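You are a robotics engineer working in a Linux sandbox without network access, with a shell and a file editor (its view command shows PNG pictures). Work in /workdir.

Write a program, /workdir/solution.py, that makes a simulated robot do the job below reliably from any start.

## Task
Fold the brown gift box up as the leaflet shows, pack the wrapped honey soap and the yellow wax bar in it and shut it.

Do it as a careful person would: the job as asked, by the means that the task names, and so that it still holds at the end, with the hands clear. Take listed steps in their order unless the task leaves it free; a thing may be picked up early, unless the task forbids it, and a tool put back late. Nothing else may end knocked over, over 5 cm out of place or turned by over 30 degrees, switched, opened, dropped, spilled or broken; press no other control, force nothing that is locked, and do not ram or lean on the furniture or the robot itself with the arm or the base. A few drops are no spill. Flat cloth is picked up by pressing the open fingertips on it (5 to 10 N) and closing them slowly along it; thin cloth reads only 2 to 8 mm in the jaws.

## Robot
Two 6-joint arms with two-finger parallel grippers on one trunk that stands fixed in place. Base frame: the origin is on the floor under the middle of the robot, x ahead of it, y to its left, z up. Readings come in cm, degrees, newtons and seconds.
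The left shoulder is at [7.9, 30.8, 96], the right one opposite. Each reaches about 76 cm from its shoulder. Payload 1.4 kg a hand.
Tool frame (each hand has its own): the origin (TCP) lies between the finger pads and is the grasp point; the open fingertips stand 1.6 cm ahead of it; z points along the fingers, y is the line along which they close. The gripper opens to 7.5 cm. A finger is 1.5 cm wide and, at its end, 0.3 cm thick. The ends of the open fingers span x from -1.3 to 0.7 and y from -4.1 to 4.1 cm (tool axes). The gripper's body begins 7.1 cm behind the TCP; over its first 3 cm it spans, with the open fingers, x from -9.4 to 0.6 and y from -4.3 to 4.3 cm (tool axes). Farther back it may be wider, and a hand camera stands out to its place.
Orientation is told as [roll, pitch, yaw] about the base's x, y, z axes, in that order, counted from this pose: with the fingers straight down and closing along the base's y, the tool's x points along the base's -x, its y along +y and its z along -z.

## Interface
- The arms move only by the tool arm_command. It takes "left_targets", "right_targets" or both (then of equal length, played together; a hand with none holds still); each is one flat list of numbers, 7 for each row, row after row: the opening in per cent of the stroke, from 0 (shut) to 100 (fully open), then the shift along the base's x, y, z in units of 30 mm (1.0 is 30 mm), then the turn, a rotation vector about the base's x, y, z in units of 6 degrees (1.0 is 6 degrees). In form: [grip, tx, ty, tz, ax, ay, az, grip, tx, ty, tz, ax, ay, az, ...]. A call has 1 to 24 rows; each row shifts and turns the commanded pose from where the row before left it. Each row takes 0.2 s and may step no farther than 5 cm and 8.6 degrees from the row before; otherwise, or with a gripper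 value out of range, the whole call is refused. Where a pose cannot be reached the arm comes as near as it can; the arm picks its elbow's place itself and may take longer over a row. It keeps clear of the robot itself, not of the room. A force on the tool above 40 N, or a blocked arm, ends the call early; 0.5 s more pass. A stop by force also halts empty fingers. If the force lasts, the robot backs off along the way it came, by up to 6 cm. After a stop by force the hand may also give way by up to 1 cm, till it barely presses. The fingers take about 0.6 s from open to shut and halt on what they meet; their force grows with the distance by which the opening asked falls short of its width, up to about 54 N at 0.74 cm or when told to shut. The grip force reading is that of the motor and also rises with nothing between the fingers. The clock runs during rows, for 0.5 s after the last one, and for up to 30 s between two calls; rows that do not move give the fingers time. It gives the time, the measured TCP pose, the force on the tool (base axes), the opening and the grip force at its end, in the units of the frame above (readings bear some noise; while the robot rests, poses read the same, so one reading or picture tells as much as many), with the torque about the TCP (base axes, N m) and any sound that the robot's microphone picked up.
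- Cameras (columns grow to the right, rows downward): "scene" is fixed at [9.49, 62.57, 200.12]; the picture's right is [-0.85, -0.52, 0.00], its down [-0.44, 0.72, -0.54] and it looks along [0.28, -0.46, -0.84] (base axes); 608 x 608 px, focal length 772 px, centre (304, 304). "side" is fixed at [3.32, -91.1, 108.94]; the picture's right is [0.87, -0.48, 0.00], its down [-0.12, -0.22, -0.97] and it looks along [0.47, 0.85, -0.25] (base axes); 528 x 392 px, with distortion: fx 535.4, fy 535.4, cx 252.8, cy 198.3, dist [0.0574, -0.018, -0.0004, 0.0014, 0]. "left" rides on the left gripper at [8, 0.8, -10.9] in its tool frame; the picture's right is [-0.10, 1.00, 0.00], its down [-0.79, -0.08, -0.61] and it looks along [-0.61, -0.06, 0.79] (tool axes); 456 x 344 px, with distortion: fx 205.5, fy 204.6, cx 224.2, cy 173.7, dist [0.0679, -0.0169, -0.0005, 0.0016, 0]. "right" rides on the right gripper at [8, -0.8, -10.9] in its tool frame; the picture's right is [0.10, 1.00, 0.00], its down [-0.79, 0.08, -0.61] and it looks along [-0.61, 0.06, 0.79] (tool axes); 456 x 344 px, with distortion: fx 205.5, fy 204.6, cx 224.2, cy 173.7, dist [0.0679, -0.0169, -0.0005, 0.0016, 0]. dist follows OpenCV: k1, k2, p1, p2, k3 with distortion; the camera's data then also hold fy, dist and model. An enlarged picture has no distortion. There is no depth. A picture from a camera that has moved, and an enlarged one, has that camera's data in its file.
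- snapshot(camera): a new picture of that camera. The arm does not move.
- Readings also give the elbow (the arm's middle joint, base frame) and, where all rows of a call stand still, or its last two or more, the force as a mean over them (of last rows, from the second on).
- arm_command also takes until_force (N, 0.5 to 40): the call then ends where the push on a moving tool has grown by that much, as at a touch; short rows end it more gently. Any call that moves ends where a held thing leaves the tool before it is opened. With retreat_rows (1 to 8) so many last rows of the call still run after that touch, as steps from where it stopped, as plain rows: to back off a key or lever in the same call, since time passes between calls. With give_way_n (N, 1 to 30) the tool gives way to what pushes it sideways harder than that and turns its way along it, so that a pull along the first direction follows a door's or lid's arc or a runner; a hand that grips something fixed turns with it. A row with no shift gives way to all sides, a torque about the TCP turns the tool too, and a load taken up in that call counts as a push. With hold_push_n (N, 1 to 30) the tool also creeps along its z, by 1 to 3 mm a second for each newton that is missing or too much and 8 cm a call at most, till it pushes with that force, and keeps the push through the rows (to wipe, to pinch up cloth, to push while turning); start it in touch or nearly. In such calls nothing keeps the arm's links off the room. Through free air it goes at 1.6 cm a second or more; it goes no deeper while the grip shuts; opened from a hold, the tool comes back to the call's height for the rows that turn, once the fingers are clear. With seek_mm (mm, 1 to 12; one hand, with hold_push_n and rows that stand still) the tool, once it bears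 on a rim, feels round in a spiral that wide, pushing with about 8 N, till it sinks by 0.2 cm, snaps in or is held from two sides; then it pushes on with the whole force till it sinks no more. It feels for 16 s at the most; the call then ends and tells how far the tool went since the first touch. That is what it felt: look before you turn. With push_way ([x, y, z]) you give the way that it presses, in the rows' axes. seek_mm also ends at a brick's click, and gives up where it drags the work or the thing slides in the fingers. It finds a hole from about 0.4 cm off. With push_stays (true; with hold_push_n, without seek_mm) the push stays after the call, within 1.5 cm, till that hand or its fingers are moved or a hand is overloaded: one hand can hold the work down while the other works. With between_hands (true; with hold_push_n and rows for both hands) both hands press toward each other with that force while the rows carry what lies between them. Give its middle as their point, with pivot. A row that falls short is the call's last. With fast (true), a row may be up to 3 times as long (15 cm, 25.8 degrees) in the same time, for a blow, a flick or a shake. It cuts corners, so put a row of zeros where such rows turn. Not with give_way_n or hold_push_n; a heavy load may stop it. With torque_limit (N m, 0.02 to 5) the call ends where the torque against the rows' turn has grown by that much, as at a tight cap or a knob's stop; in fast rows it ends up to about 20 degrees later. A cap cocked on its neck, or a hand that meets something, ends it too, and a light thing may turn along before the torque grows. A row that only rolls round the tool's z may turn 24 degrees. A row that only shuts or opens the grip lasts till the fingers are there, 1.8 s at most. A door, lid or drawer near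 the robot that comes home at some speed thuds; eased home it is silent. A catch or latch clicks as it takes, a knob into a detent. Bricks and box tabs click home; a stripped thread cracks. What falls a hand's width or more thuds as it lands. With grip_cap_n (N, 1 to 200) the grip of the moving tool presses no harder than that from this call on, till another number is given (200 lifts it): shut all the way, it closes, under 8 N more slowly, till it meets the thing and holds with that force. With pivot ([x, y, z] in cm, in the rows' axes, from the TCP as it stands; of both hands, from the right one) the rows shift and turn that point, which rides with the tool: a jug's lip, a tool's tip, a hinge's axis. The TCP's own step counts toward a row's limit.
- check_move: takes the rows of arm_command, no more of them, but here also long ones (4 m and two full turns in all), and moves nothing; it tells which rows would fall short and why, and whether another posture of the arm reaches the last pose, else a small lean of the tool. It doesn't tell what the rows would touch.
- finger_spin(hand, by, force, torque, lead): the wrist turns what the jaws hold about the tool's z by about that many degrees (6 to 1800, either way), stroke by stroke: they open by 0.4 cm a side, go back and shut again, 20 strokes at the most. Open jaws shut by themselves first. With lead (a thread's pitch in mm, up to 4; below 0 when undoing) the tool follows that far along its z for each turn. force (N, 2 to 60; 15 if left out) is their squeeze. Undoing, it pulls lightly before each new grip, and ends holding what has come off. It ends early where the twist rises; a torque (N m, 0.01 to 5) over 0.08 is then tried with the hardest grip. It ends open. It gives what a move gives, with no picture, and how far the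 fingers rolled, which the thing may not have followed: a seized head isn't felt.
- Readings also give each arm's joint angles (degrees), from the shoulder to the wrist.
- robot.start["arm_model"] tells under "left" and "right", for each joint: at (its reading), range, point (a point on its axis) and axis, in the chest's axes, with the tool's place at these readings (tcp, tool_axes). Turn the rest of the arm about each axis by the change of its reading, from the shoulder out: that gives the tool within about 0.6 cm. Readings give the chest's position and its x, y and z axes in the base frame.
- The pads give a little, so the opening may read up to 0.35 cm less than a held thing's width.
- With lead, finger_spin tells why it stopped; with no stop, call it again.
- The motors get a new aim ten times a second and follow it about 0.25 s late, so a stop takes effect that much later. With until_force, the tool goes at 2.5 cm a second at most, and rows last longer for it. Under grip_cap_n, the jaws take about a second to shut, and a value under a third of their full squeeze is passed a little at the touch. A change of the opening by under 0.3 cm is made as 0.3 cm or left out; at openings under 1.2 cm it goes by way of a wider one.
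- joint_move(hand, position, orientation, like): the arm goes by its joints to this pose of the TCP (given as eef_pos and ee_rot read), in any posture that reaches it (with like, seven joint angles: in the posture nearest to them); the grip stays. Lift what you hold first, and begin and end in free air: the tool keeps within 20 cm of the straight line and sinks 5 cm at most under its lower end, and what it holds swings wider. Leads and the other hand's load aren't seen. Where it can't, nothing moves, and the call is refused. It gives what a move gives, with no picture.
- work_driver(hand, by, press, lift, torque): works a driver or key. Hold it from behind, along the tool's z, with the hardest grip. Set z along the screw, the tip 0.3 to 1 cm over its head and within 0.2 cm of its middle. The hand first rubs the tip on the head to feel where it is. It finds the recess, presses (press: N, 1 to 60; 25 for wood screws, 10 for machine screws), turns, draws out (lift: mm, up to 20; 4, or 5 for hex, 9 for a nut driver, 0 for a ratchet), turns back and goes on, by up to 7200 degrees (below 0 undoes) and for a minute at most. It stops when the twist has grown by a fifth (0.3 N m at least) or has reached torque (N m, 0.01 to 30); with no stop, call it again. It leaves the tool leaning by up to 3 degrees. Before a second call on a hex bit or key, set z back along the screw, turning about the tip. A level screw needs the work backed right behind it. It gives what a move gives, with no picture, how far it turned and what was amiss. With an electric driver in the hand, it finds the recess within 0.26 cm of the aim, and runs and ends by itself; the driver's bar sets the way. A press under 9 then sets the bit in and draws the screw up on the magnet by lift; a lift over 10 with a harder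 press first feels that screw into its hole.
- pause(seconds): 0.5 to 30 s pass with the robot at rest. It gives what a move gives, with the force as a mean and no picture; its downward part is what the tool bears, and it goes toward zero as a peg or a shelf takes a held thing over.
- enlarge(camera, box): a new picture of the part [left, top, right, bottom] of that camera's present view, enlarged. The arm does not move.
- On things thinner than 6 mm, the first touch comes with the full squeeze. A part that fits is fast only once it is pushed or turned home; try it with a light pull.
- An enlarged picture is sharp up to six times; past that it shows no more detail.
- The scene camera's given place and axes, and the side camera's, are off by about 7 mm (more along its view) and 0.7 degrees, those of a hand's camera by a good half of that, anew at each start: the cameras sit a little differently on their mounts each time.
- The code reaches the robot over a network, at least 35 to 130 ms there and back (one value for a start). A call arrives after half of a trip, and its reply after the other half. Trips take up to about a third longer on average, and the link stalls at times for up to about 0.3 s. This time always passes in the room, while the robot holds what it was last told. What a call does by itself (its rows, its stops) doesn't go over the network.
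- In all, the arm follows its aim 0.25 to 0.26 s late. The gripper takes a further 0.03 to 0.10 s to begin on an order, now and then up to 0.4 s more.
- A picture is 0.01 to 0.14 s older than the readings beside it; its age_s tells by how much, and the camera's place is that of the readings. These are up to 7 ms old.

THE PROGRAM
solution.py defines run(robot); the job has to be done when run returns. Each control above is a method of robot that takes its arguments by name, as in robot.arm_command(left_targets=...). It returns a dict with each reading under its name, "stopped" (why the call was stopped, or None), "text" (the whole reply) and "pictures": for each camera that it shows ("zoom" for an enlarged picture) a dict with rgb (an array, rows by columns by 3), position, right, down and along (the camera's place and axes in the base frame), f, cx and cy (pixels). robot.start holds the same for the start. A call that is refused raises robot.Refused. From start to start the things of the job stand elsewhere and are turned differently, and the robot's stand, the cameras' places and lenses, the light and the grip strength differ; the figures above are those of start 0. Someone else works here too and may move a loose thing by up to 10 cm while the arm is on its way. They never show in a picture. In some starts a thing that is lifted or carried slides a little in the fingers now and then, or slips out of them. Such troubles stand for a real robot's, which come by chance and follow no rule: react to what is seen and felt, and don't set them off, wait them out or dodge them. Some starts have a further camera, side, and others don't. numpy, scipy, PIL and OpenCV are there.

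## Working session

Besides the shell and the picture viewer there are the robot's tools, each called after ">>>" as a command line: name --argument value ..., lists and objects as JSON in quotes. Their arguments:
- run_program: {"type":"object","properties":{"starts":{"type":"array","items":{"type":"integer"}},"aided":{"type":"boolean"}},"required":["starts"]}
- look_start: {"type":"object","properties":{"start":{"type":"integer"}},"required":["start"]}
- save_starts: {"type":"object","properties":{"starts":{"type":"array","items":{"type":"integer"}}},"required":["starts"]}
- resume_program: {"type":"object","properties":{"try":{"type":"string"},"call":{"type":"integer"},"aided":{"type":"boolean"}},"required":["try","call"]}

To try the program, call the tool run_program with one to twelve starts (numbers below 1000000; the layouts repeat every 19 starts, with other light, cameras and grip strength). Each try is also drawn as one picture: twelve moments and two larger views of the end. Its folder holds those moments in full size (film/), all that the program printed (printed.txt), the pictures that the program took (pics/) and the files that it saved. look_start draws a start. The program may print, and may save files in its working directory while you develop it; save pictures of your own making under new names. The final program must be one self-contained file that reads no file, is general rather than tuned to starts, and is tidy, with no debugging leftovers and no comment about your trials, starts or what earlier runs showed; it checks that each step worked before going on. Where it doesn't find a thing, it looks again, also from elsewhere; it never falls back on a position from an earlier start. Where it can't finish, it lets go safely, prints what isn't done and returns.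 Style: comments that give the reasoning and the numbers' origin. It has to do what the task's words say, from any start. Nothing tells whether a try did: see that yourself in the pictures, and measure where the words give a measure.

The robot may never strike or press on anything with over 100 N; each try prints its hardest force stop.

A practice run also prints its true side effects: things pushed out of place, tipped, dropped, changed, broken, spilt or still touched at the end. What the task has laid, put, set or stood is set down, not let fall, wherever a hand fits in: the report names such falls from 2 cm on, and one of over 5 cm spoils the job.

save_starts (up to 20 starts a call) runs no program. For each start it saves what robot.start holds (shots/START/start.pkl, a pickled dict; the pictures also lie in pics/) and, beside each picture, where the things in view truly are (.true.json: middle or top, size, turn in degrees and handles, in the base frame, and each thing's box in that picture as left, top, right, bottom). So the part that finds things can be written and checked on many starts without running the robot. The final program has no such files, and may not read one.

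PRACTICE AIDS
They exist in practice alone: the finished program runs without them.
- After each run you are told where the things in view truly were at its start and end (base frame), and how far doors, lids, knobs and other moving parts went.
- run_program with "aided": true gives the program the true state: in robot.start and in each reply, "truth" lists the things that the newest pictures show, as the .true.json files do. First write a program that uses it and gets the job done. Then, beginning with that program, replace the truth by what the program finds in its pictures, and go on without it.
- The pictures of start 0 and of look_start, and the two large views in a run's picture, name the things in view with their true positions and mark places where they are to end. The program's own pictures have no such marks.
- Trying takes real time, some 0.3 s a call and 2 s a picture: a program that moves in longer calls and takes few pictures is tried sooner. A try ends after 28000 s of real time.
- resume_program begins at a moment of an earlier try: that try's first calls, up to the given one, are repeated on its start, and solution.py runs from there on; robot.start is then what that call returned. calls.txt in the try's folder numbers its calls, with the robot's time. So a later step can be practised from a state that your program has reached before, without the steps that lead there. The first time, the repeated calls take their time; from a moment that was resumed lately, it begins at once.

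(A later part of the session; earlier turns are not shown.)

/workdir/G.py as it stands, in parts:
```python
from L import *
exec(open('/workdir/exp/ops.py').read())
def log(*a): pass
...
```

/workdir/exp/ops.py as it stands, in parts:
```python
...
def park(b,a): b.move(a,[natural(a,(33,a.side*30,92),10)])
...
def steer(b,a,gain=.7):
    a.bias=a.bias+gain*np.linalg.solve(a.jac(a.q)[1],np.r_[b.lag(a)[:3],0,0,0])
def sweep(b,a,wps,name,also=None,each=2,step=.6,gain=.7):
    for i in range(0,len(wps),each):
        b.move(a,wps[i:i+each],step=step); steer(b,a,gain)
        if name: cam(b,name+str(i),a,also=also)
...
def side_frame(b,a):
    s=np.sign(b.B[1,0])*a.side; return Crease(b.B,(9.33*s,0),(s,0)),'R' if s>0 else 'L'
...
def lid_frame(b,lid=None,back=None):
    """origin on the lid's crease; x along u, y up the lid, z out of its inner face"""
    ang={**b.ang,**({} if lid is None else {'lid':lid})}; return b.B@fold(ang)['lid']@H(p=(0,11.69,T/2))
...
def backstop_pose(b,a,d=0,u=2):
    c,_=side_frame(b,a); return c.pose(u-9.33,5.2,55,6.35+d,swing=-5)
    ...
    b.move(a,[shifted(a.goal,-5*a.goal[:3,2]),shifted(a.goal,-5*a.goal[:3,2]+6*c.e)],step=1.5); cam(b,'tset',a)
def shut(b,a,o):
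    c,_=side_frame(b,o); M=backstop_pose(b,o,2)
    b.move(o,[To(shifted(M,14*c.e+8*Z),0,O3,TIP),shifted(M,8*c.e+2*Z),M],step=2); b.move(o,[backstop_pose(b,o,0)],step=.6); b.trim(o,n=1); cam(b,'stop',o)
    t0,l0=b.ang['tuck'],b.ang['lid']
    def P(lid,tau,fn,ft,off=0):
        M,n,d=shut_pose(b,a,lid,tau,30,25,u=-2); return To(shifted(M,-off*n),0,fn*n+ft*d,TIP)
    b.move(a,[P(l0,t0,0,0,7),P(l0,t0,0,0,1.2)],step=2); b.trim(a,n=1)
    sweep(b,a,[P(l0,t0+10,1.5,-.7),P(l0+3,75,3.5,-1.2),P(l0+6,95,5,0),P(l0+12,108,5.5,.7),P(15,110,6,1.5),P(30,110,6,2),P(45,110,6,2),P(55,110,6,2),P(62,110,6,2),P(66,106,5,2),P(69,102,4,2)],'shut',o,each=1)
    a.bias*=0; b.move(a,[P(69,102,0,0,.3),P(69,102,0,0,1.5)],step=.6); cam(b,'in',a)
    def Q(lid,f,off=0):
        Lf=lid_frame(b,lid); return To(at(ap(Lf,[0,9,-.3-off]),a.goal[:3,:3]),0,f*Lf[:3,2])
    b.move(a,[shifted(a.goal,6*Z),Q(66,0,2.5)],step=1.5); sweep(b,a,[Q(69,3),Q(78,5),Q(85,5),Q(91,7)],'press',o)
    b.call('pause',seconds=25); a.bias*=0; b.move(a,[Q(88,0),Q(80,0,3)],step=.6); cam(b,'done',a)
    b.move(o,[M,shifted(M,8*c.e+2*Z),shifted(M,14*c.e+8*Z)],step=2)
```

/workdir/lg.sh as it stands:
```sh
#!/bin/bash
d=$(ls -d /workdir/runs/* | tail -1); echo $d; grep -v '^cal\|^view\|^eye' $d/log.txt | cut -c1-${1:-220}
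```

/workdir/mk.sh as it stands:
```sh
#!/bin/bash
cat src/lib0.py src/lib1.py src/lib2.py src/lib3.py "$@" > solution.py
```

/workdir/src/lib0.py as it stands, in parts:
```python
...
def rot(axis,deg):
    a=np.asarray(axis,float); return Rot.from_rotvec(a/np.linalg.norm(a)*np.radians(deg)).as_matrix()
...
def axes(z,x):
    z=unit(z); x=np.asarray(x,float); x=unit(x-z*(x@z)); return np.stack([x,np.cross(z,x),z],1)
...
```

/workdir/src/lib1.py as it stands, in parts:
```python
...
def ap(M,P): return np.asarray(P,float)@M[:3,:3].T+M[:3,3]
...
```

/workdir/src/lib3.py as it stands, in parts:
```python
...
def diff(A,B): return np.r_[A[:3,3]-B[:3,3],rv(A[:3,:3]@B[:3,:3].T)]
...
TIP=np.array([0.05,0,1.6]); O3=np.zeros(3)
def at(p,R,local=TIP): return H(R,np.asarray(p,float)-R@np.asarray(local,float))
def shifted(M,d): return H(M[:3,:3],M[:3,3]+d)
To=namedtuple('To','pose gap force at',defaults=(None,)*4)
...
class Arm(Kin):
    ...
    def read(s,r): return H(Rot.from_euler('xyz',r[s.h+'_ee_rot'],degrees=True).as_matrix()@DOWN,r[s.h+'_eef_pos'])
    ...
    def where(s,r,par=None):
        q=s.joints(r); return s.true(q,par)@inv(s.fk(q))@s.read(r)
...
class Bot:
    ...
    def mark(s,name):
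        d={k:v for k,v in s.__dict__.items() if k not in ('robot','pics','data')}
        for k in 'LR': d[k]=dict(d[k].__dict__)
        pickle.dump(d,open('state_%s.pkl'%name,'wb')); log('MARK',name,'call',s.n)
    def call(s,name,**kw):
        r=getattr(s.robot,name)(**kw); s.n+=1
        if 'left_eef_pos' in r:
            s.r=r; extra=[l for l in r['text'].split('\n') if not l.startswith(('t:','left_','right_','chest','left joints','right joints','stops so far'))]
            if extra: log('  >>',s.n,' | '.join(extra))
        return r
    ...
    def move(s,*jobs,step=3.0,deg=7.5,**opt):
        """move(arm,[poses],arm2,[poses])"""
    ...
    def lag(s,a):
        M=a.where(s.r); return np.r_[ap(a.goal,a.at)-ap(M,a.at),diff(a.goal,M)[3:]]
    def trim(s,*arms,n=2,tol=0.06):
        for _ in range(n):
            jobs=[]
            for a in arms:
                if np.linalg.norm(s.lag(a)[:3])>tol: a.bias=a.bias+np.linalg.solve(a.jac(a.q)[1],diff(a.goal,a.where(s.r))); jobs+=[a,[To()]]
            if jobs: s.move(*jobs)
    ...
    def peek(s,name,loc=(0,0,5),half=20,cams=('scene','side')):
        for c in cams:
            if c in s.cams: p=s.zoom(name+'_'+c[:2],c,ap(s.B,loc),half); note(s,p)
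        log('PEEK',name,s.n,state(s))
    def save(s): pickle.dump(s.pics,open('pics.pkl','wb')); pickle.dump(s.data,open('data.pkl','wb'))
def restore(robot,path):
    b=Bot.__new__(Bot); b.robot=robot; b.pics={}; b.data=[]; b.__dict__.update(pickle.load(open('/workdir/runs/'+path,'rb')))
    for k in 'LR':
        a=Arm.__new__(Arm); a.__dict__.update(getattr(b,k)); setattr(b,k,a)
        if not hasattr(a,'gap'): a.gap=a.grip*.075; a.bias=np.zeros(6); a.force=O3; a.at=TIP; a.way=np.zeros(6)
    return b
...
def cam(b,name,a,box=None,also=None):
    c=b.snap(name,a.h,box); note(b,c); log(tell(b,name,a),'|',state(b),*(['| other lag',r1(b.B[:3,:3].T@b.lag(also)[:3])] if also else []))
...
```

```bash
cd /workdir; ./lg.sh 170
```

```text
/workdir/runs/060_start15
pinch l342 tip -4.4 -5.4 3.7 lag 0.0 -0.1 0.0 (0) F 0 -0 -0 w 0.23
sense front=91 | box -0.0 -0.1 0.0
wingr0 r348 tip 11.7 4.7 10.9 lag 0.4 0.9 0.2 (3) F 2 5 -1 w 0.00 | tuck=13 wingR=13 | box 0.0 0.0 0.0
wingr1 r350 tip 11.8 4.4 11.1 lag 0.1 -0.1 0.0 (1) F 2 6 -0 w 0.00 | tuck=12 wingR=17 | box 0.0 0.0 0.0
wingr2 r352 tip 11.3 3.4 11.2 lag -0.1 -0.3 -0.0 (1) F 3 6 -2 w 0.00 | wingR=34 | box 0.0 0.0 0.0
wingr3 r354 tip 10.2 2.8 11.3 lag -0.0 -0.5 -0.0 (0) F 2 6 -3 w 0.00 | wingR=54 | box 0.0 0.0 0.0
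wingr4 r356 tip 8.9 2.2 11.3 lag -0.0 -0.5 -0.0 (1) F 3 4 0 w 0.00 | wingR=80 | box 0.0 0.0 0.0
wingr5 r358 tip 7.5 2.0 11.4 lag 0.0 -0.3 -0.1 (1) F 3 0 2 w 0.00 | wingR=105 | box 0.0 0.0 0.0
wingr6 r360 tip 6.5 2.7 11.4 lag -0.2 -0.5 -0.2 (1) F 3 0 -2 w 0.00 | lid=-2 wingR=126 | box 0.0 0.0 0.0
wingr7 r362 tip 5.6 3.6 11.4 lag -0.4 -0.5 -0.2 (2) F 3 -2 2 w 0.00 | wingR=147 | box 0.0 0.0 0.0
wingr8 r364 tip 4.5 4.9 11.3 lag -0.1 -0.5 -0.1 (3) F 1 -4 2 w 0.00 | back=88 lid=-4 wingR=167 | box 0.0 0.1 0.0
wsetr r368 tip 16.0 2.4 14.3 lag 0.2 0.3 0.2 (0) F -2 -2 -2 w 0.00 | back=89 lid=-2 wingR=100 | box 0.0 0.1 0.0
sense  | box 0.1 -0.2 0.0
pinch r380 tip 4.5 -5.5 3.5 lag -0.1 0.0 0.2 (0) F -0 1 1 w 0.20
sense  | box -0.1 0.0 1.0
wingl0 l386 tip -11.8 4.9 10.9 lag -0.2 0.8 0.2 (3) F 1 5 -0 w 0.00 | wingL=15 | box -0.0 0.0 0.0
wingl1 l388 tip -11.9 4.2 11.2 lag 0.0 0.1 -0.0 (2) F 1 1 -0 w 0.00 | wingL=24 | box -0.0 0.0 0.0
wingl2 l390 tip -11.2 3.0 11.2 lag 0.0 0.1 -0.1 (2) F -3 5 -1 w 0.00 | wingL=44 | box -0.0 0.0 0.0
wingl3 l392 tip -10.3 2.3 11.4 lag 0.1 -0.1 -0.2 (2) F -3 5 -3 w 0.00 | wingL=62 | box -0.0 0.0 0.0
wingl4 l394 tip -9.0 2.3 11.6 lag 0.1 -0.6 -0.3 (1) F -1 3 -4 w 0.00 | wingL=82 | box -0.0 0.0 0.0
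wingl5 l396 tip -7.6 2.2 11.6 lag 0.1 -0.5 -0.4 (1) F -1 2 -1 w 0.00 | wingL=106 | box -0.0 0.0 0.0
wingl6 l398 tip -6.5 2.6 11.6 lag 0.2 -0.4 -0.4 (1) F -2 -1 1 w 0.00 | wingL=127 | box -0.0 0.0 0.0
wingl7 l400 tip -5.5 3.4 11.5 lag 0.3 -0.3 -0.4 (2) F -4 -2 1 w 0.00 | lid=-2 wingL=146 | box -0.0 0.0 0.0
wingl8 l402 tip -4.7 4.8 11.4 lag 0.2 -0.5 -0.2 (3) F -2 -3 3 w 0.00 | back=89 lid=-4 wingL=167 | box -0.0 0.0 0.0
wsetl l406 tip -16.4 2.4 14.3 lag 0.2 0.3 0.1 (0) F -1 3 -3 w 0.00 | lid=-2 wingL=100 | box -0.0 0.0 0.0
MARK wings call 406
tpinch l412 tip -4.8 5.1 20.9 lag 0.0 0.1 0.2 (1) F -1 -2 -0 w 0.23 | front=90 lid=-3 | box -0.0 0.0 0.0 tilt 1
tuck0.3 l414 tip -4.9 3.3 20.2 lag 0.1 0.5 0.2 (2) F -0 1 0 w 0.23 | front=89 lid=1 tuck=31 | box -0.0 0.0 0.0
tuck0.7 l416 tip -4.9 2.5 19.0 lag 0.1 0.3 0.2 (1) F -1 -1 4 w 0.23 | tuck=56 | box -0.0 0.0 0.0
tuck1.0 l418 tip -4.9 2.2 17.5 lag 0.1 0.4 0.0 (2) F -1 -1 4 w 0.23 | tuck=80 | box -0.0 0.0 0.0
tset l423 tip -14.3 -1.0 21.5 lag 0.1 0.4 0.2 (1) F 2 -2 -3 w 3.04 | back=90 lid=1 tuck=46 | box 0.1 -0.0 0.0 tilt 1
sense  | box 0.0 0.1 -1.0
PEEK flaps 432  | box -0.0 0.0 0.0
MARK flaps call 432
stop r436 tip 2.0 6.3 5.1 lag -0.0 0.0 0.1 (0) F 0 2 -1 w 0.00 |  | box -0.0 0.0 0.0
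shut0 l440 tip 1.7 2.8 18.7 lag 0.3 0.1 0.3 (1) F -1 1 0 w 0.00 | lid=4 tuck=48 | box -0.0 0.0 0.0 | other lag -0.0 0.0 0.1
shut1 l442 tip 1.8 2.0 17.8 lag 0.2 -0.2 0.1 (1) F 1 2 3 w 0.00 | back=91 lid=9 tuck=51 | box 0.1 -0.0 0.0 | other lag -0.0 0.0 0.1
shut2 l444 tip 2.0 1.7 17.1 lag -0.0 -0.6 -0.5 (1) F 2 2 5 w 0.00 | lid=14 | box -0.0 0.0 0.0 | other lag -0.0 0.0 0.1
shut3 l446 tip 2.1 1.2 16.4 lag -0.1 -0.9 -1.0 (3) F -3 -1 7 w 0.00 | lid=20 tuck=47 | box -0.0 -0.1 0.0 | other lag -0.0 0.0 0.1
shut4 l448 tip 2.1 0.4 15.9 lag -0.1 -0.4 -0.8 (4) F -3 -3 7 w 0.00 | lid=25 | box -0.0 -0.1 0.0 | other lag -0.0 0.0 0.1
shut5 l450 tip 1.9 -2.8 12.9 lag 0.1 0.7 0.5 (2) F -0 -0 5 w 0.00 | lid=52 | box 0.1 0.4 1.0 | other lag -0.0 -0.0 0.0
shut6 l452 tip 1.8 -3.9 10.5 lag 0.2 0.2 0.7 (1) F 0 -1 3 w 0.00 | lid=68 | box 0.1 0.6 0.0 | other lag -0.0 -0.2 0.0
shut7 l454 tip 1.7 -4.2 9.6 lag 0.3 -0.2 -0.1 (2) F -0 -2 3 w 0.00 | lid=73 | box 0.0 0.6 0.0 | other lag -0.0 -0.2 0.0
shut8 l456 tip 1.7 -4.4 8.4 lag 0.3 -0.2 -0.1 (3) F -1 -2 3 w 0.00 | lid=80 | box 0.0 0.6 0.0 | other lag -0.0 -0.2 -0.0
shut9 l458 tip 1.8 -4.6 7.7 lag 0.2 -0.3 -0.1 (3) F -1 -1 3 w 0.00 | lid=84 | box 0.0 0.6 0.0 | other lag -0.0 -0.2 -0.0
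shut10 l460 tip 2.0 -5.3 7.2 lag 0.0 0.1 -0.1 (3) F 0 0 2 w 0.00 | lid=84 | box 0.0 0.6 0.0 | other lag -0.0 -0.2 -0.0
in l462 tip 2.0 -6.9 7.5 lag -0.0 0.0 -0.4 (1) F 0 2 -0 w 0.00 | lid=77 | box 0.0 0.6 0.0
press0 l465 tip -1.7 -5.6 6.5 lag 1.7 2.1 1.9 (6) F 1 1 3 w 0.00 | lid=84 | box -0.8 1.0 -4.0 | other lag 0.0 -0.5 0.1
press2 l467 tip -1.3 -5.0 5.8 lag 1.3 1.2 0.6 (8) F -2 -5 11 w 0.00 | front=91 lid=85 tuck=61 | box 0.1 1.2 -9.0 | other lag 0.0 -0.5 0.1
done l470 tip -0.3 -4.1 10.6 lag 0.3 1.0 0.5 (2) F 2 -1 -3 w 0.00 | lid=64 tuck=50 | box 0.4 1.3 -9.0
PEEK end 476 lid=53 tuck=46 | box -0.2 1.7 -12.0
```

```bash
cd /workdir
python3 - <<'E'
s=open('exp/ops.py').read()
i=s.index('def shut(b,a,o)')
s=s[:i]+'''def cage(b,a,lid,tau,rho,lean,fn=0,fl=0,off=0,wide=0,side=22):
    """near fingertip on the tuck's outer face, far one on the lid's"""
    c,_=side_frame(b,a); Lf=lid_frame(b,lid); k=np.radians(tau); s=np.radians(side)
    d=Lf[:3,:3]@[0,np.cos(k),np.sin(k)]; n=Lf[:3,:3]@[0,-np.sin(k),np.cos(k)]; m=Lf[:3,2]
    R=rot(b.B[:3,0],lean)@axes(-np.sin(s)*c.e-np.cos(s)*Z,c.e); sg=np.sign(R[:3,1]@c.t); y=sg*R[:3,1]
    p=ap(Lf,[0,10.47,0])+rho*d-(.14+.25*abs(n[2])+off)*n
    g=min(7.5,((p-Lf[:3,3])@m+.14+.25*abs(m[2]))/max(-y@m,.01)+wide); P=np.array([.05,-sg*g/2,1.6])
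    return To(at(p,R,P),g,fn*n+fl*m,P)
def shut(b,a,o):
    c,_=side_frame(b,o); M=backstop_pose(b,o,2,1)
    b.move(o,[To(shifted(M,14*c.e+8*Z),0,O3,TIP),shifted(M,8*c.e+2*Z),M],step=2); b.move(o,[backstop_pose(b,o,-.2,1)],step=.6); b.trim(o,n=1); cam(b,'stop',o)
    t0,l0=b.ang['tuck'],b.ang['lid']; C=lambda *p,**k:cage(b,a,*p,**k)
    w=C(l0,t0,4.8,5,off=1,wide=9); b.move(a,[To(shifted(w.pose,4*Z+10*side_frame(b,a)[0].e),7.5,O3,w.at),shifted(w.pose,3*Z),w],step=2); b.trim(a,n=1)
    sweep(b,a,[C(l0+5,60,4.8,5,1.3,wide=9),C(l0+8,72,4.8,5,2.5,wide=9),C(l0+9,85,4.7,5,3.5,wide=9),C(l0+9,98,4.5,3,4,wide=3),C(l0+10,110,4.2,0,4.3,wide=.5)],'fold',o,each=1,gain=.5); b.mark('folded')
    b.move(o,[To(force=-1.5*c.t)])
    sweep(b,a,[C(l,t,r,k,4.5,f) for l,t,r,k,f in ((22,110,4,0,1.5),(35,110,3.8,3,2),(46,110,3.6,8,2),(55,110,3.5,13,2),(62,110,3.4,18,2),(67,108,3.3,21,2))],'shut',o,each=1,gain=.5)
    def Q(lid,s,f,off=0):
        P=a.at*[1,0,1]-np.sign(a.at[1])*3.75*Y; Lf=lid_frame(b,lid); return To(at(ap(Lf,[0,s,-.39-off]),a.goal[:3,:3],P),7.5,f*Lf[:3,2],P)
    b.move(o,[To(force=O3)]); sweep(b,a,[Q(69,7,3),Q(76,8,5),Q(84,8.5,5),Q(91,8.5,7)],'press',o,each=1,gain=.5); up=Q(88,8.5,0); far=Q(80,8.5,0,3)
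    b.call('pause',seconds=25); a.bias*=0; b.move(a,[To(force=O3),shifted(a.goal,7*Z)],step=.6); cam(b,'done',a)
    b.move(o,[M,shifted(M,8*c.e+2*Z),shifted(M,14*c.e+8*Z)],step=2)
'''
open('exp/ops.py','w').write(s)
E
cat > exp/e36.py <<'E'
def run(robot):
    b=restore(robot,'060_start15/state_flaps.pkl')
    try:
        shut(b,b.L,b.R); park(b,b.L); park(b,b.R); b.call('pause',seconds=20); b.peek('end')
    finally: b.save()
E
./mk.sh exp/ops.py exp/e36.py
```

```text
(no output)
```

>>> resume_program --try "060_start15" --call 432 --aided true

```text
start 15: the program ran to its end; ended at 888 s after 47 calls; force stops 0; side effects: none; picture: runs/061_start15/film.png
truly, at the start (base frame, cm): brown gift box middle [33.4, -0.6, 74.1], turned -14.0 degrees; wrapped honey soap middle [45.7, 46.3, 75.0], turned 114.0 degrees; brown gift box inside top [33.5, -0.2, 74.3], turned -14.0 degrees; yellow wax bar middle [31.9, -22.1, 74.8], turned -24.0 degrees; brown gift box front wall middle [31.4, -8.9, 74.1], turned to 0.0 degrees (shut 90.0, open 0.0); brown gift box right front ear middle [42.5, -11.4, 74.1], turned to -0.0 degrees (shut 90.0, open 0.0); brown gift box left front ear middle [20.3, -6.1, 74.1], turned to -0.0 degrees (shut 90.0, open 0.0); brown gift box tuck flap middle [39.2, 23.7, 74.1], turned to -0.0 degrees (shut 90.0, open 0.0); brown gift box left lid wing middle [27.1, 18.3, 74.1], turned to 0.0 degrees (shut 90.0, open 0.0); brown gift box lid middle [37.3, 15.9, 74.1], turned to -0.0 degrees (shut 90.0, open 0.0); brown gift box right outer wall middle [45.5, -3.5, 74.1], turned to -0.0 degrees (shut 90.0, open 0.0); brown gift box left outer wall middle [21.2, 2.3, 74.1], turned to -0.0 degrees (shut 90.0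, open 0.0); brown gift box back wall middle [35.4, 7.7, 74.1], turned to -0.0 degrees (shut 90.0, open 0.0); brown gift box left back ear middle [24.3, 10.2, 74.1], turned to 0.0 degrees (shut 90.0, open 0.0); brown gift box right wall top middle [48.9, -4.3, 74.1], turned to 0.0 degrees (shut 90.0, open 0.0); brown gift box right lid wing middle [47.6, 13.4, 74.1], turned to 0.0 degrees (shut 90.0, open 0.0)
truly, at the end (base frame, cm): brown gift box middle [35.2, 1.6, 74.1], turned -89.0 degrees; wrapped honey soap middle [44.6, 42.9, 75.0], turned 113.0 degrees; yellow wax bar middle [28.2, -22.7, 74.8], turned -35.0 degrees; brown gift box left wall top middle [35.1, 10.6, 80.5], turned to 82.8 degrees (shut 90.0, open 0.0); brown gift box left lid wing middle [34.8, 9.4, 81.7], turned to 99.8 degrees (shut 90.0, open 0.0); brown gift box left outer wall middle [35.1, 11.0, 77.3], turned to 89.6 degrees (shut 90.0, open 0.0); brown gift box left inner wall middle [35.1, 10.2, 77.4], turned to 96.5 degrees (shut 90.0, open 0.0); brown gift box left back ear middle [38.0, 10.7, 77.1], turned to 89.5 degrees (shut 90.0, open 0.0); brown gift box right wall top middle [35.3, -7.4, 80.5], turned to 82.2 degrees (shut 90.0, open 0.0); brown gift box right lid wing middle [35.0, -6.2, 81.7], turned to 100.0 degrees (shut 90.0, open 0.0); brown gift box right outer wall middle [35.4, -7.7, 77.3], turned to 89.6 degrees (shut 90.0, open 0.0); brown gift box tuck flap middle [29.5, 1.5, 85.2], turned to 65.3 degrees (shut 90.0, open 0.0); brown gift box lid middle [36.2, 1.6, 83.5], turned to 53.2 degrees (shut 90.0, open 0.0); brown gift box front wall middle [29.9, 1.5, 77.3], turned to 90.9 degrees (shut 90.0, open 0.0); brown gift box back wall middle [40.5, 1.7,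 77.3], turned to 91.2 degrees (shut 90.0, open 0.0)
truly, parts that move: brown gift box front wall turns from 90 (shut) to 0 (open) degrees: 0 at the start, 0 to 91.3 on the way, 90.9 at the end; brown gift box right front ear turns from 90 (shut) to 0 (open) degrees: -0 at the start, -0 to 89.5 on the way, 89.5 at the end; brown gift box left front ear turns from 90 (shut) to 0 (open) degrees: -0 at the start, -0 to -0 on the way, -0 at the end; brown gift box tuck flap turns from 90 (shut) to 0 (open) degrees: -0 at the start, -0 to 115.4 on the way, 65.3 at the end; brown gift box left lid wing turns from 90 (shut) to 0 (open) degrees: 0 at the start, 0 to 167 on the way, 99.8 at the end; brown gift box lid turns from 90 (shut) to 0 (open) degrees: -0 at the start, -4.2 to 85.9 on the way, 53.2 at the end; brown gift box right outer wall turns from 90 (shut) to 0 (open) degrees: -0 at the start, -0 to 89.6 on the way, 89.6 at the end; brown gift box left outer wall turns from 90 (shut) to 0 (open) degrees: -0 at the start, -0 to 89.6 on the way, 89.6 at the end
```

```bash
cd /workdir; ./lg.sh 170
```

```text
/workdir/runs/061_start15
stop r436 tip 0.9 6.0 5.1 lag 0.1 0.2 0.1 (0) F -0 -2 -0 w 0.00 |  | box -0.0 -0.1 0.0
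fold0 l440 tip 0.0 0.1 19.1 lag -0.0 0.1 0.1 (1) F -0 0 1 w 7.49 | back=91 lid=7 tuck=56 | box -0.0 -0.1 0.0 | other lag 0.1 0.2 0.1
fold1 l442 tip -0.0 -0.8 17.8 lag 0.0 0.1 0.1 (0) F -3 -4 -0 w 7.49 | lid=10 tuck=69 | box -0.0 -0.1 0.0 | other lag 0.1 0.2 0.0
fold2 l444 tip -0.1 -0.9 17.0 lag 0.1 -0.1 -0.2 (1) F 0 1 2 w 7.49 | tuck=80 | box -0.0 -0.1 0.0 | other lag 0.1 0.1 0.0
fold3 l446 tip -0.2 -0.4 15.6 lag 0.2 -0.3 0.2 (1) F -5 -7 3 w 7.49 | lid=9 tuck=101 | box 0.1 -0.1 0.0 | other lag 0.1 0.1 0.0
fold4 l448 tip -0.1 0.7 15.3 lag 0.1 -0.9 -0.3 (2) F -0 0 5 w 4.82 | lid=6 tuck=112 | box 0.1 0.1 0.0 | other lag 0.1 0.1 0.0
MARK folded call 448
shut0 l451 tip 0.1 -1.3 13.8 lag -0.1 -0.7 -0.2 (3) F 0 -0 5 w 4.46 | lid=16 tuck=115 | box 0.1 -0.0 0.0 | other lag 0.1 0.2 -0.0
shut1 l453 tip 0.1 -2.5 12.4 lag -0.1 -0.7 -0.5 (4) F -2 1 5 w 4.55 | lid=26 | box 0.1 0.1 0.0 | other lag 0.1 0.2 -0.0
shut2 l455 tip 0.1 -3.5 10.8 lag -0.1 -0.5 -0.5 (5) F -0 2 4 w 4.79 | lid=37 | box 0.1 -0.0 0.0 | other lag 0.1 0.2 -0.0
shut3 l457 tip 0.0 -3.9 9.5 lag -0.0 -0.6 -0.6 (6) F -0 -1 2 w 5.12 | lid=44 | box 0.1 -0.0 0.0 | other lag 0.1 0.2 -0.0
shut4 l459 tip 0.1 -4.2 8.5 lag -0.1 -0.4 -0.7 (6) F 1 1 4 w 5.12 | lid=50 | box 0.1 -0.0 0.0 | other lag 0.1 0.2 -0.0
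shut5 l461 tip 0.2 -4.5 7.8 lag -0.2 -0.3 -0.7 (7) F 3 2 2 w 5.12 | lid=55 | box 0.1 -0.0 0.0 | other lag 0.1 0.2 -0.0
press0 l464 tip -0.9 -3.6 8.0 lag 0.9 2.4 1.2 (2) F 4 3 2 w 7.46 | lid=77 tuck=70 | box -0.8 -2.9 0.0 | other lag 0.1 0.1 -0.0
press1 l466 tip -0.9 -4.3 7.3 lag 0.9 1.8 1.3 (2) F 2 3 4 w 7.46 | lid=83 tuck=66 | box -0.8 -3.4 0.0 | other lag 0.1 0.1 -0.0
press2 l468 tip -1.0 -4.2 7.0 lag 1.0 1.0 0.5 (2) F -3 -1 9 w 7.46 | lid=85 tuck=58 | box -0.8 -3.4 0.0 | other lag 0.1 0.1 -0.0
press3 l470 tip -0.1 -3.2 6.8 lag 0.1 -0.1 -0.4 (1) F -2 -1 13 w 7.46 | front=91 lid=86 tuck=55 | box 0.2 -2.4 0.0 | other lag 0.1 0.1 -0.0
done l473 tip -0.4 -3.4 13.4 lag 0.4 0.1 0.1 (1) F -0 0 -1 w 7.46 | lid=53 tuck=65 | box 0.2 -2.2 0.0
PEEK end 479  | box 0.2 -2.2 0.0
```

```bash
cd /workdir; python3 - <<'E'
s=open('exp/ops.py').read()
s=s.replace("np.r_[b.lag(a)[:3],0,0,0])","diff(a.goal,a.where(b.r)))")
s=s.replace("""[C(l,t,r,k,4.5,f) for l,t,r,k,f in ((22,110,4,0,1.5),(35,110,3.8,3,2),(46,110,3.6,8,2),(55,110,3.5,13,2),(62,110,3.4,18,2),(67,108,3.3,21,2))],'shut',o,each=1,gain=.5)""",
"""[C(l,t,r,k,3.5,f) for l,t,r,k,f in ((22,112,4,0,1.5),(35,112,3.7,3,2),(46,112,3.5,7,2.5),(55,112,3.3,10,2.5),(62,112,3.1,12,3),(68,109,2.8,14,3),(73,104,2.2,14,3))],'shut',o,each=1,gain=.7)""")
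s=s.replace("[Q(69,7,3),Q(76,8,5),Q(84,8.5,5),Q(91,8.5,7)]","[Q(74,6,4),Q(79,7,5),Q(85,7.5,5),Q(91,7.5,7)]")
open('exp/ops.py','w').write(s)
E
./mk.sh exp/ops.py exp/e36.py
```

```text
(no output)
```

>>> resume_program --try "060_start15" --call 432 --aided true

```text
start 15: the program ran to its end; ended at 889 s after 49 calls; force stops 0; side effects: none; picture: runs/062_start15/film.png
truly, at the start (base frame, cm): brown gift box middle [33.4, -0.6, 74.1], turned -14.0 degrees; wrapped honey soap middle [45.7, 46.3, 75.0], turned 114.0 degrees; brown gift box inside top [33.5, -0.2, 74.3], turned -14.0 degrees; yellow wax bar middle [31.9, -22.1, 74.8], turned -24.0 degrees; brown gift box front wall middle [31.4, -8.9, 74.1], turned to 0.0 degrees (shut 90.0, open 0.0); brown gift box right front ear middle [42.5, -11.4, 74.1], turned to -0.0 degrees (shut 90.0, open 0.0); brown gift box left front ear middle [20.3, -6.1, 74.1], turned to -0.0 degrees (shut 90.0, open 0.0); brown gift box tuck flap middle [39.2, 23.7, 74.1], turned to -0.0 degrees (shut 90.0, open 0.0); brown gift box left lid wing middle [27.1, 18.3, 74.1], turned to 0.0 degrees (shut 90.0, open 0.0); brown gift box lid middle [37.3, 15.9, 74.1], turned to -0.0 degrees (shut 90.0, open 0.0); brown gift box right outer wall middle [45.5, -3.5, 74.1], turned to -0.0 degrees (shut 90.0, open 0.0); brown gift box left outer wall middle [21.2, 2.3, 74.1], turned to -0.0 degrees (shut 90.0, open 0.0); brown gift box back wall middle [35.4, 7.7, 74.1], turned to -0.0 degrees (shut 90.0, open 0.0); brown gift box left back ear middle [24.3, 10.2, 74.1], turned to 0.0 degrees (shut 90.0, open 0.0); brown gift box right wall top middle [48.9, -4.3, 74.1], turned to 0.0 degrees (shut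 90.0, open 0.0); brown gift box right lid wing middle [47.6, 13.4, 74.1], turned to 0.0 degrees (shut 90.0, open 0.0)
truly, at the end (base frame, cm): brown gift box middle [34.6, 2.4, 74.1], turned -88.0 degrees; wrapped honey soap middle [44.6, 42.9, 75.0], turned 113.0 degrees; yellow wax bar middle [28.2, -22.7, 74.8], turned -35.0 degrees; brown gift box left wall top middle [34.4, 11.4, 80.5], turned to 82.8 degrees (shut 90.0, open 0.0); brown gift box left outer wall middle [34.4, 11.8, 77.3], turned to 89.6 degrees (shut 90.0, open 0.0); brown gift box left inner wall middle [34.4, 11.0, 77.4], turned to 96.5 degrees (shut 90.0, open 0.0); brown gift box left back ear middle [37.3, 11.5, 77.1], turned to 89.5 degrees (shut 90.0, open 0.0); brown gift box left lid wing middle [34.5, 10.2, 77.9], turned to 99.8 degrees (shut 90.0, open 0.0); brown gift box right wall top middle [34.9, -6.6, 80.5], turned to 82.1 degrees (shut 90.0, open 0.0); brown gift box right outer wall middle [34.9, -6.9, 77.3], turned to 89.6 degrees (shut 90.0, open 0.0); brown gift box right inner wall middle [34.9, -6.2, 77.4], turned to 97.1 degrees (shut 90.0, open 0.0); brown gift box right lid wing middle [35.0, -5.4, 77.9], turned to 99.9 degrees (shut 90.0, open 0.0); brown gift box lid middle [34.7, 2.4, 80.2], turned to 91.5 degrees (shut 90.0, open 0.0); brown gift box front wall middle [29.2, 2.3, 77.3], turned to 89.4 degrees (shut 90.0, open 0.0); brown gift box tuck flap middle [29.5, 2.3, 77.2], turned to 88.1 degrees (shut 90.0, open 0.0); brown gift box back wall middle [40.0, 2.6, 77.3], turned to 91.0 degrees (shut 90.0, open 0.0)
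truly, parts that move: brown gift box front wall turns from 90 (shut) to 0 (open) degrees: 0 at the start, 0 to 90.1 on the way, 89.4 at the end; brown gift box right front ear turns from 90 (shut) to 0 (open) degrees: -0 at the start, -0 to -0 on the way, -0 at the end; brown gift box left front ear turns from 90 (shut) to 0 (open) degrees: -0 at the start, -0 to -0 on the way, -0 at the end; brown gift box tuck flap turns from 90 (shut) to 0 (open) degrees: -0 at the start, -0 to 115.4 on the way, 88.1 at the end; brown gift box left lid wing turns from 90 (shut) to 0 (open) degrees: 0 at the start, 0 to 100.1 on the way, 99.8 at the end; brown gift box lid turns from 90 (shut) to 0 (open) degrees: -0 at the start, -0 to 91.5 on the way, 91.5 at the end; brown gift box right outer wall turns from 90 (shut) to 0 (open) degrees: -0 at the start, -0 to 89.6 on the way, 89.6 at the end; brown gift box left outer wall turns from 90 (shut) to 0 (open) degrees: -0 at the start, -0 to 89.6 on the way, 89.6 at the end
```

```bash
cd /workdir; ./lg.sh 150
```

```text
/workdir/runs/062_start15
stop r436 tip 1.0 6.1 5.2 lag 0.0 0.0 0.0 (0) F -0 -1 -0 w 0.00 |  | box -0.0 0.0 0.0
fold0 l440 tip -0.1 0.2 19.0 lag 0.1 0.1 0.2 (0) F 2 4 2 w 7.49 | back=91 lid=8 tuck=57 | box -0.0 0.0 0.0 | other lag 0.0 0.0 0.0
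fold1 l442 tip -0.1 -0.9 17.8 lag 0.1 0.1 0.2 (1) F 3 3 3 w 7.49 | lid=11 tuck=68 | box -0.0 0.0 0.0 | other lag 0.0 0.0 0.0
fold2 l444 tip -0.2 -0.9 16.7 lag 0.2 -0.1 0.1 (1) F 1 1 7 w 7.49 | tuck=83 | box -0.0 0.0 0.0 | other lag 0.0 0.0 -0.0
fold3 l446 tip -0.2 -0.3 15.7 lag 0.2 -0.3 0.1 (1) F 1 1 4 w 7.49 | lid=10 tuck=99 | box 0.1 -0.0 0.0 | other lag 0.0 0.0 -0.0
fold4 l448 tip -0.2 0.6 15.1 lag 0.2 -0.8 -0.2 (2) F -0 -0 4 w 4.82 | lid=7 tuck=114 | box 0.1 -0.0 0.0 | other lag 0.0 0.0 -0.0
MARK folded call 448
shut0 l451 tip 0.1 -1.4 13.8 lag -0.1 -0.5 -0.4 (1) F 1 2 5 w 4.19 | lid=17 tuck=115 | box 0.1 -0.0 0.0 | other lag 0.1 0.2 -0.1
shut1 l453 tip 0.1 -2.7 12.4 lag -0.1 -0.4 -0.5 (2) F -1 0 6 w 4.39 | lid=28 | box 0.1 -0.0 0.0 | other lag 0.1 0.2 -0.1
shut2 l455 tip 0.2 -3.5 10.9 lag -0.2 -0.3 -0.6 (1) F -1 1 7 w 4.75 | lid=38 | box 0.1 -0.0 0.0 | other lag 0.1 0.3 -0.1
shut3 l457 tip 0.2 -4.4 9.0 lag -0.2 0.1 0.0 (0) F -1 -1 4 w 5.05 | lid=56 tuck=108 | box 0.1 0.1 0.0 | other lag 0.1 0.1 -0.1
shut4 l459 tip 0.2 -4.6 8.4 lag -0.2 0.1 -0.3 (1) F 0 -2 6 w 5.18 | lid=60 tuck=108 | box 0.1 0.1 0.0 | other lag 0.1 0.1 -0.1
shut5 l461 tip 0.2 -4.7 7.5 lag -0.2 -0.1 -0.1 (0) F 0 -3 5 w 5.25 | lid=66 | box 0.1 0.1 0.0 | other lag 0.1 0.1 -0.1
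shut6 l463 tip 0.2 -4.7 6.9 lag -0.2 -0.3 0.2 (1) F 1 -2 5 w 5.25 | lid=72 tuck=106 | box 0.1 0.1 0.0 | other lag 0.1 0.1 -0.1
press0 l466 tip -0.6 -1.8 6.9 lag 0.6 1.4 1.5 (4) F 1 2 6 w 7.49 | front=89 lid=87 tuck=93 | box -0.5 -2.0 1.0 | other lag 0.0 0.1 -0.1
press1 l468 tip -0.8 -2.8 6.5 lag 0.8 1.3 1.5 (4) F -3 -0 2 w 7.49 | lid=91 tuck=88 | box -0.9 -2.9 1.0 | other lag 0.0 0.1 -0.1
press2 l470 tip -0.8 -2.9 6.5 lag 0.8 0.7 0.8 (3) F 2 2 4 w 7.46 |  | box -0.9 -2.9 1.0 | other lag 0.0 0.1 -0.1
press3 l472 tip -0.9 -2.7 6.4 lag 0.9 0.4 0.1 (2) F 2 -1 11 w 7.46 |  | box -0.9 -2.9 1.0 | other lag 0.0 0.1 -0.1
done l475 tip -0.4 -2.4 13.4 lag 0.4 0.2 0.2 (1) F -1 -1 -1 w 7.46 |  | box -0.6 -2.8 1.0
PEEK end 481  | box -0.6 -2.8 1.0
```

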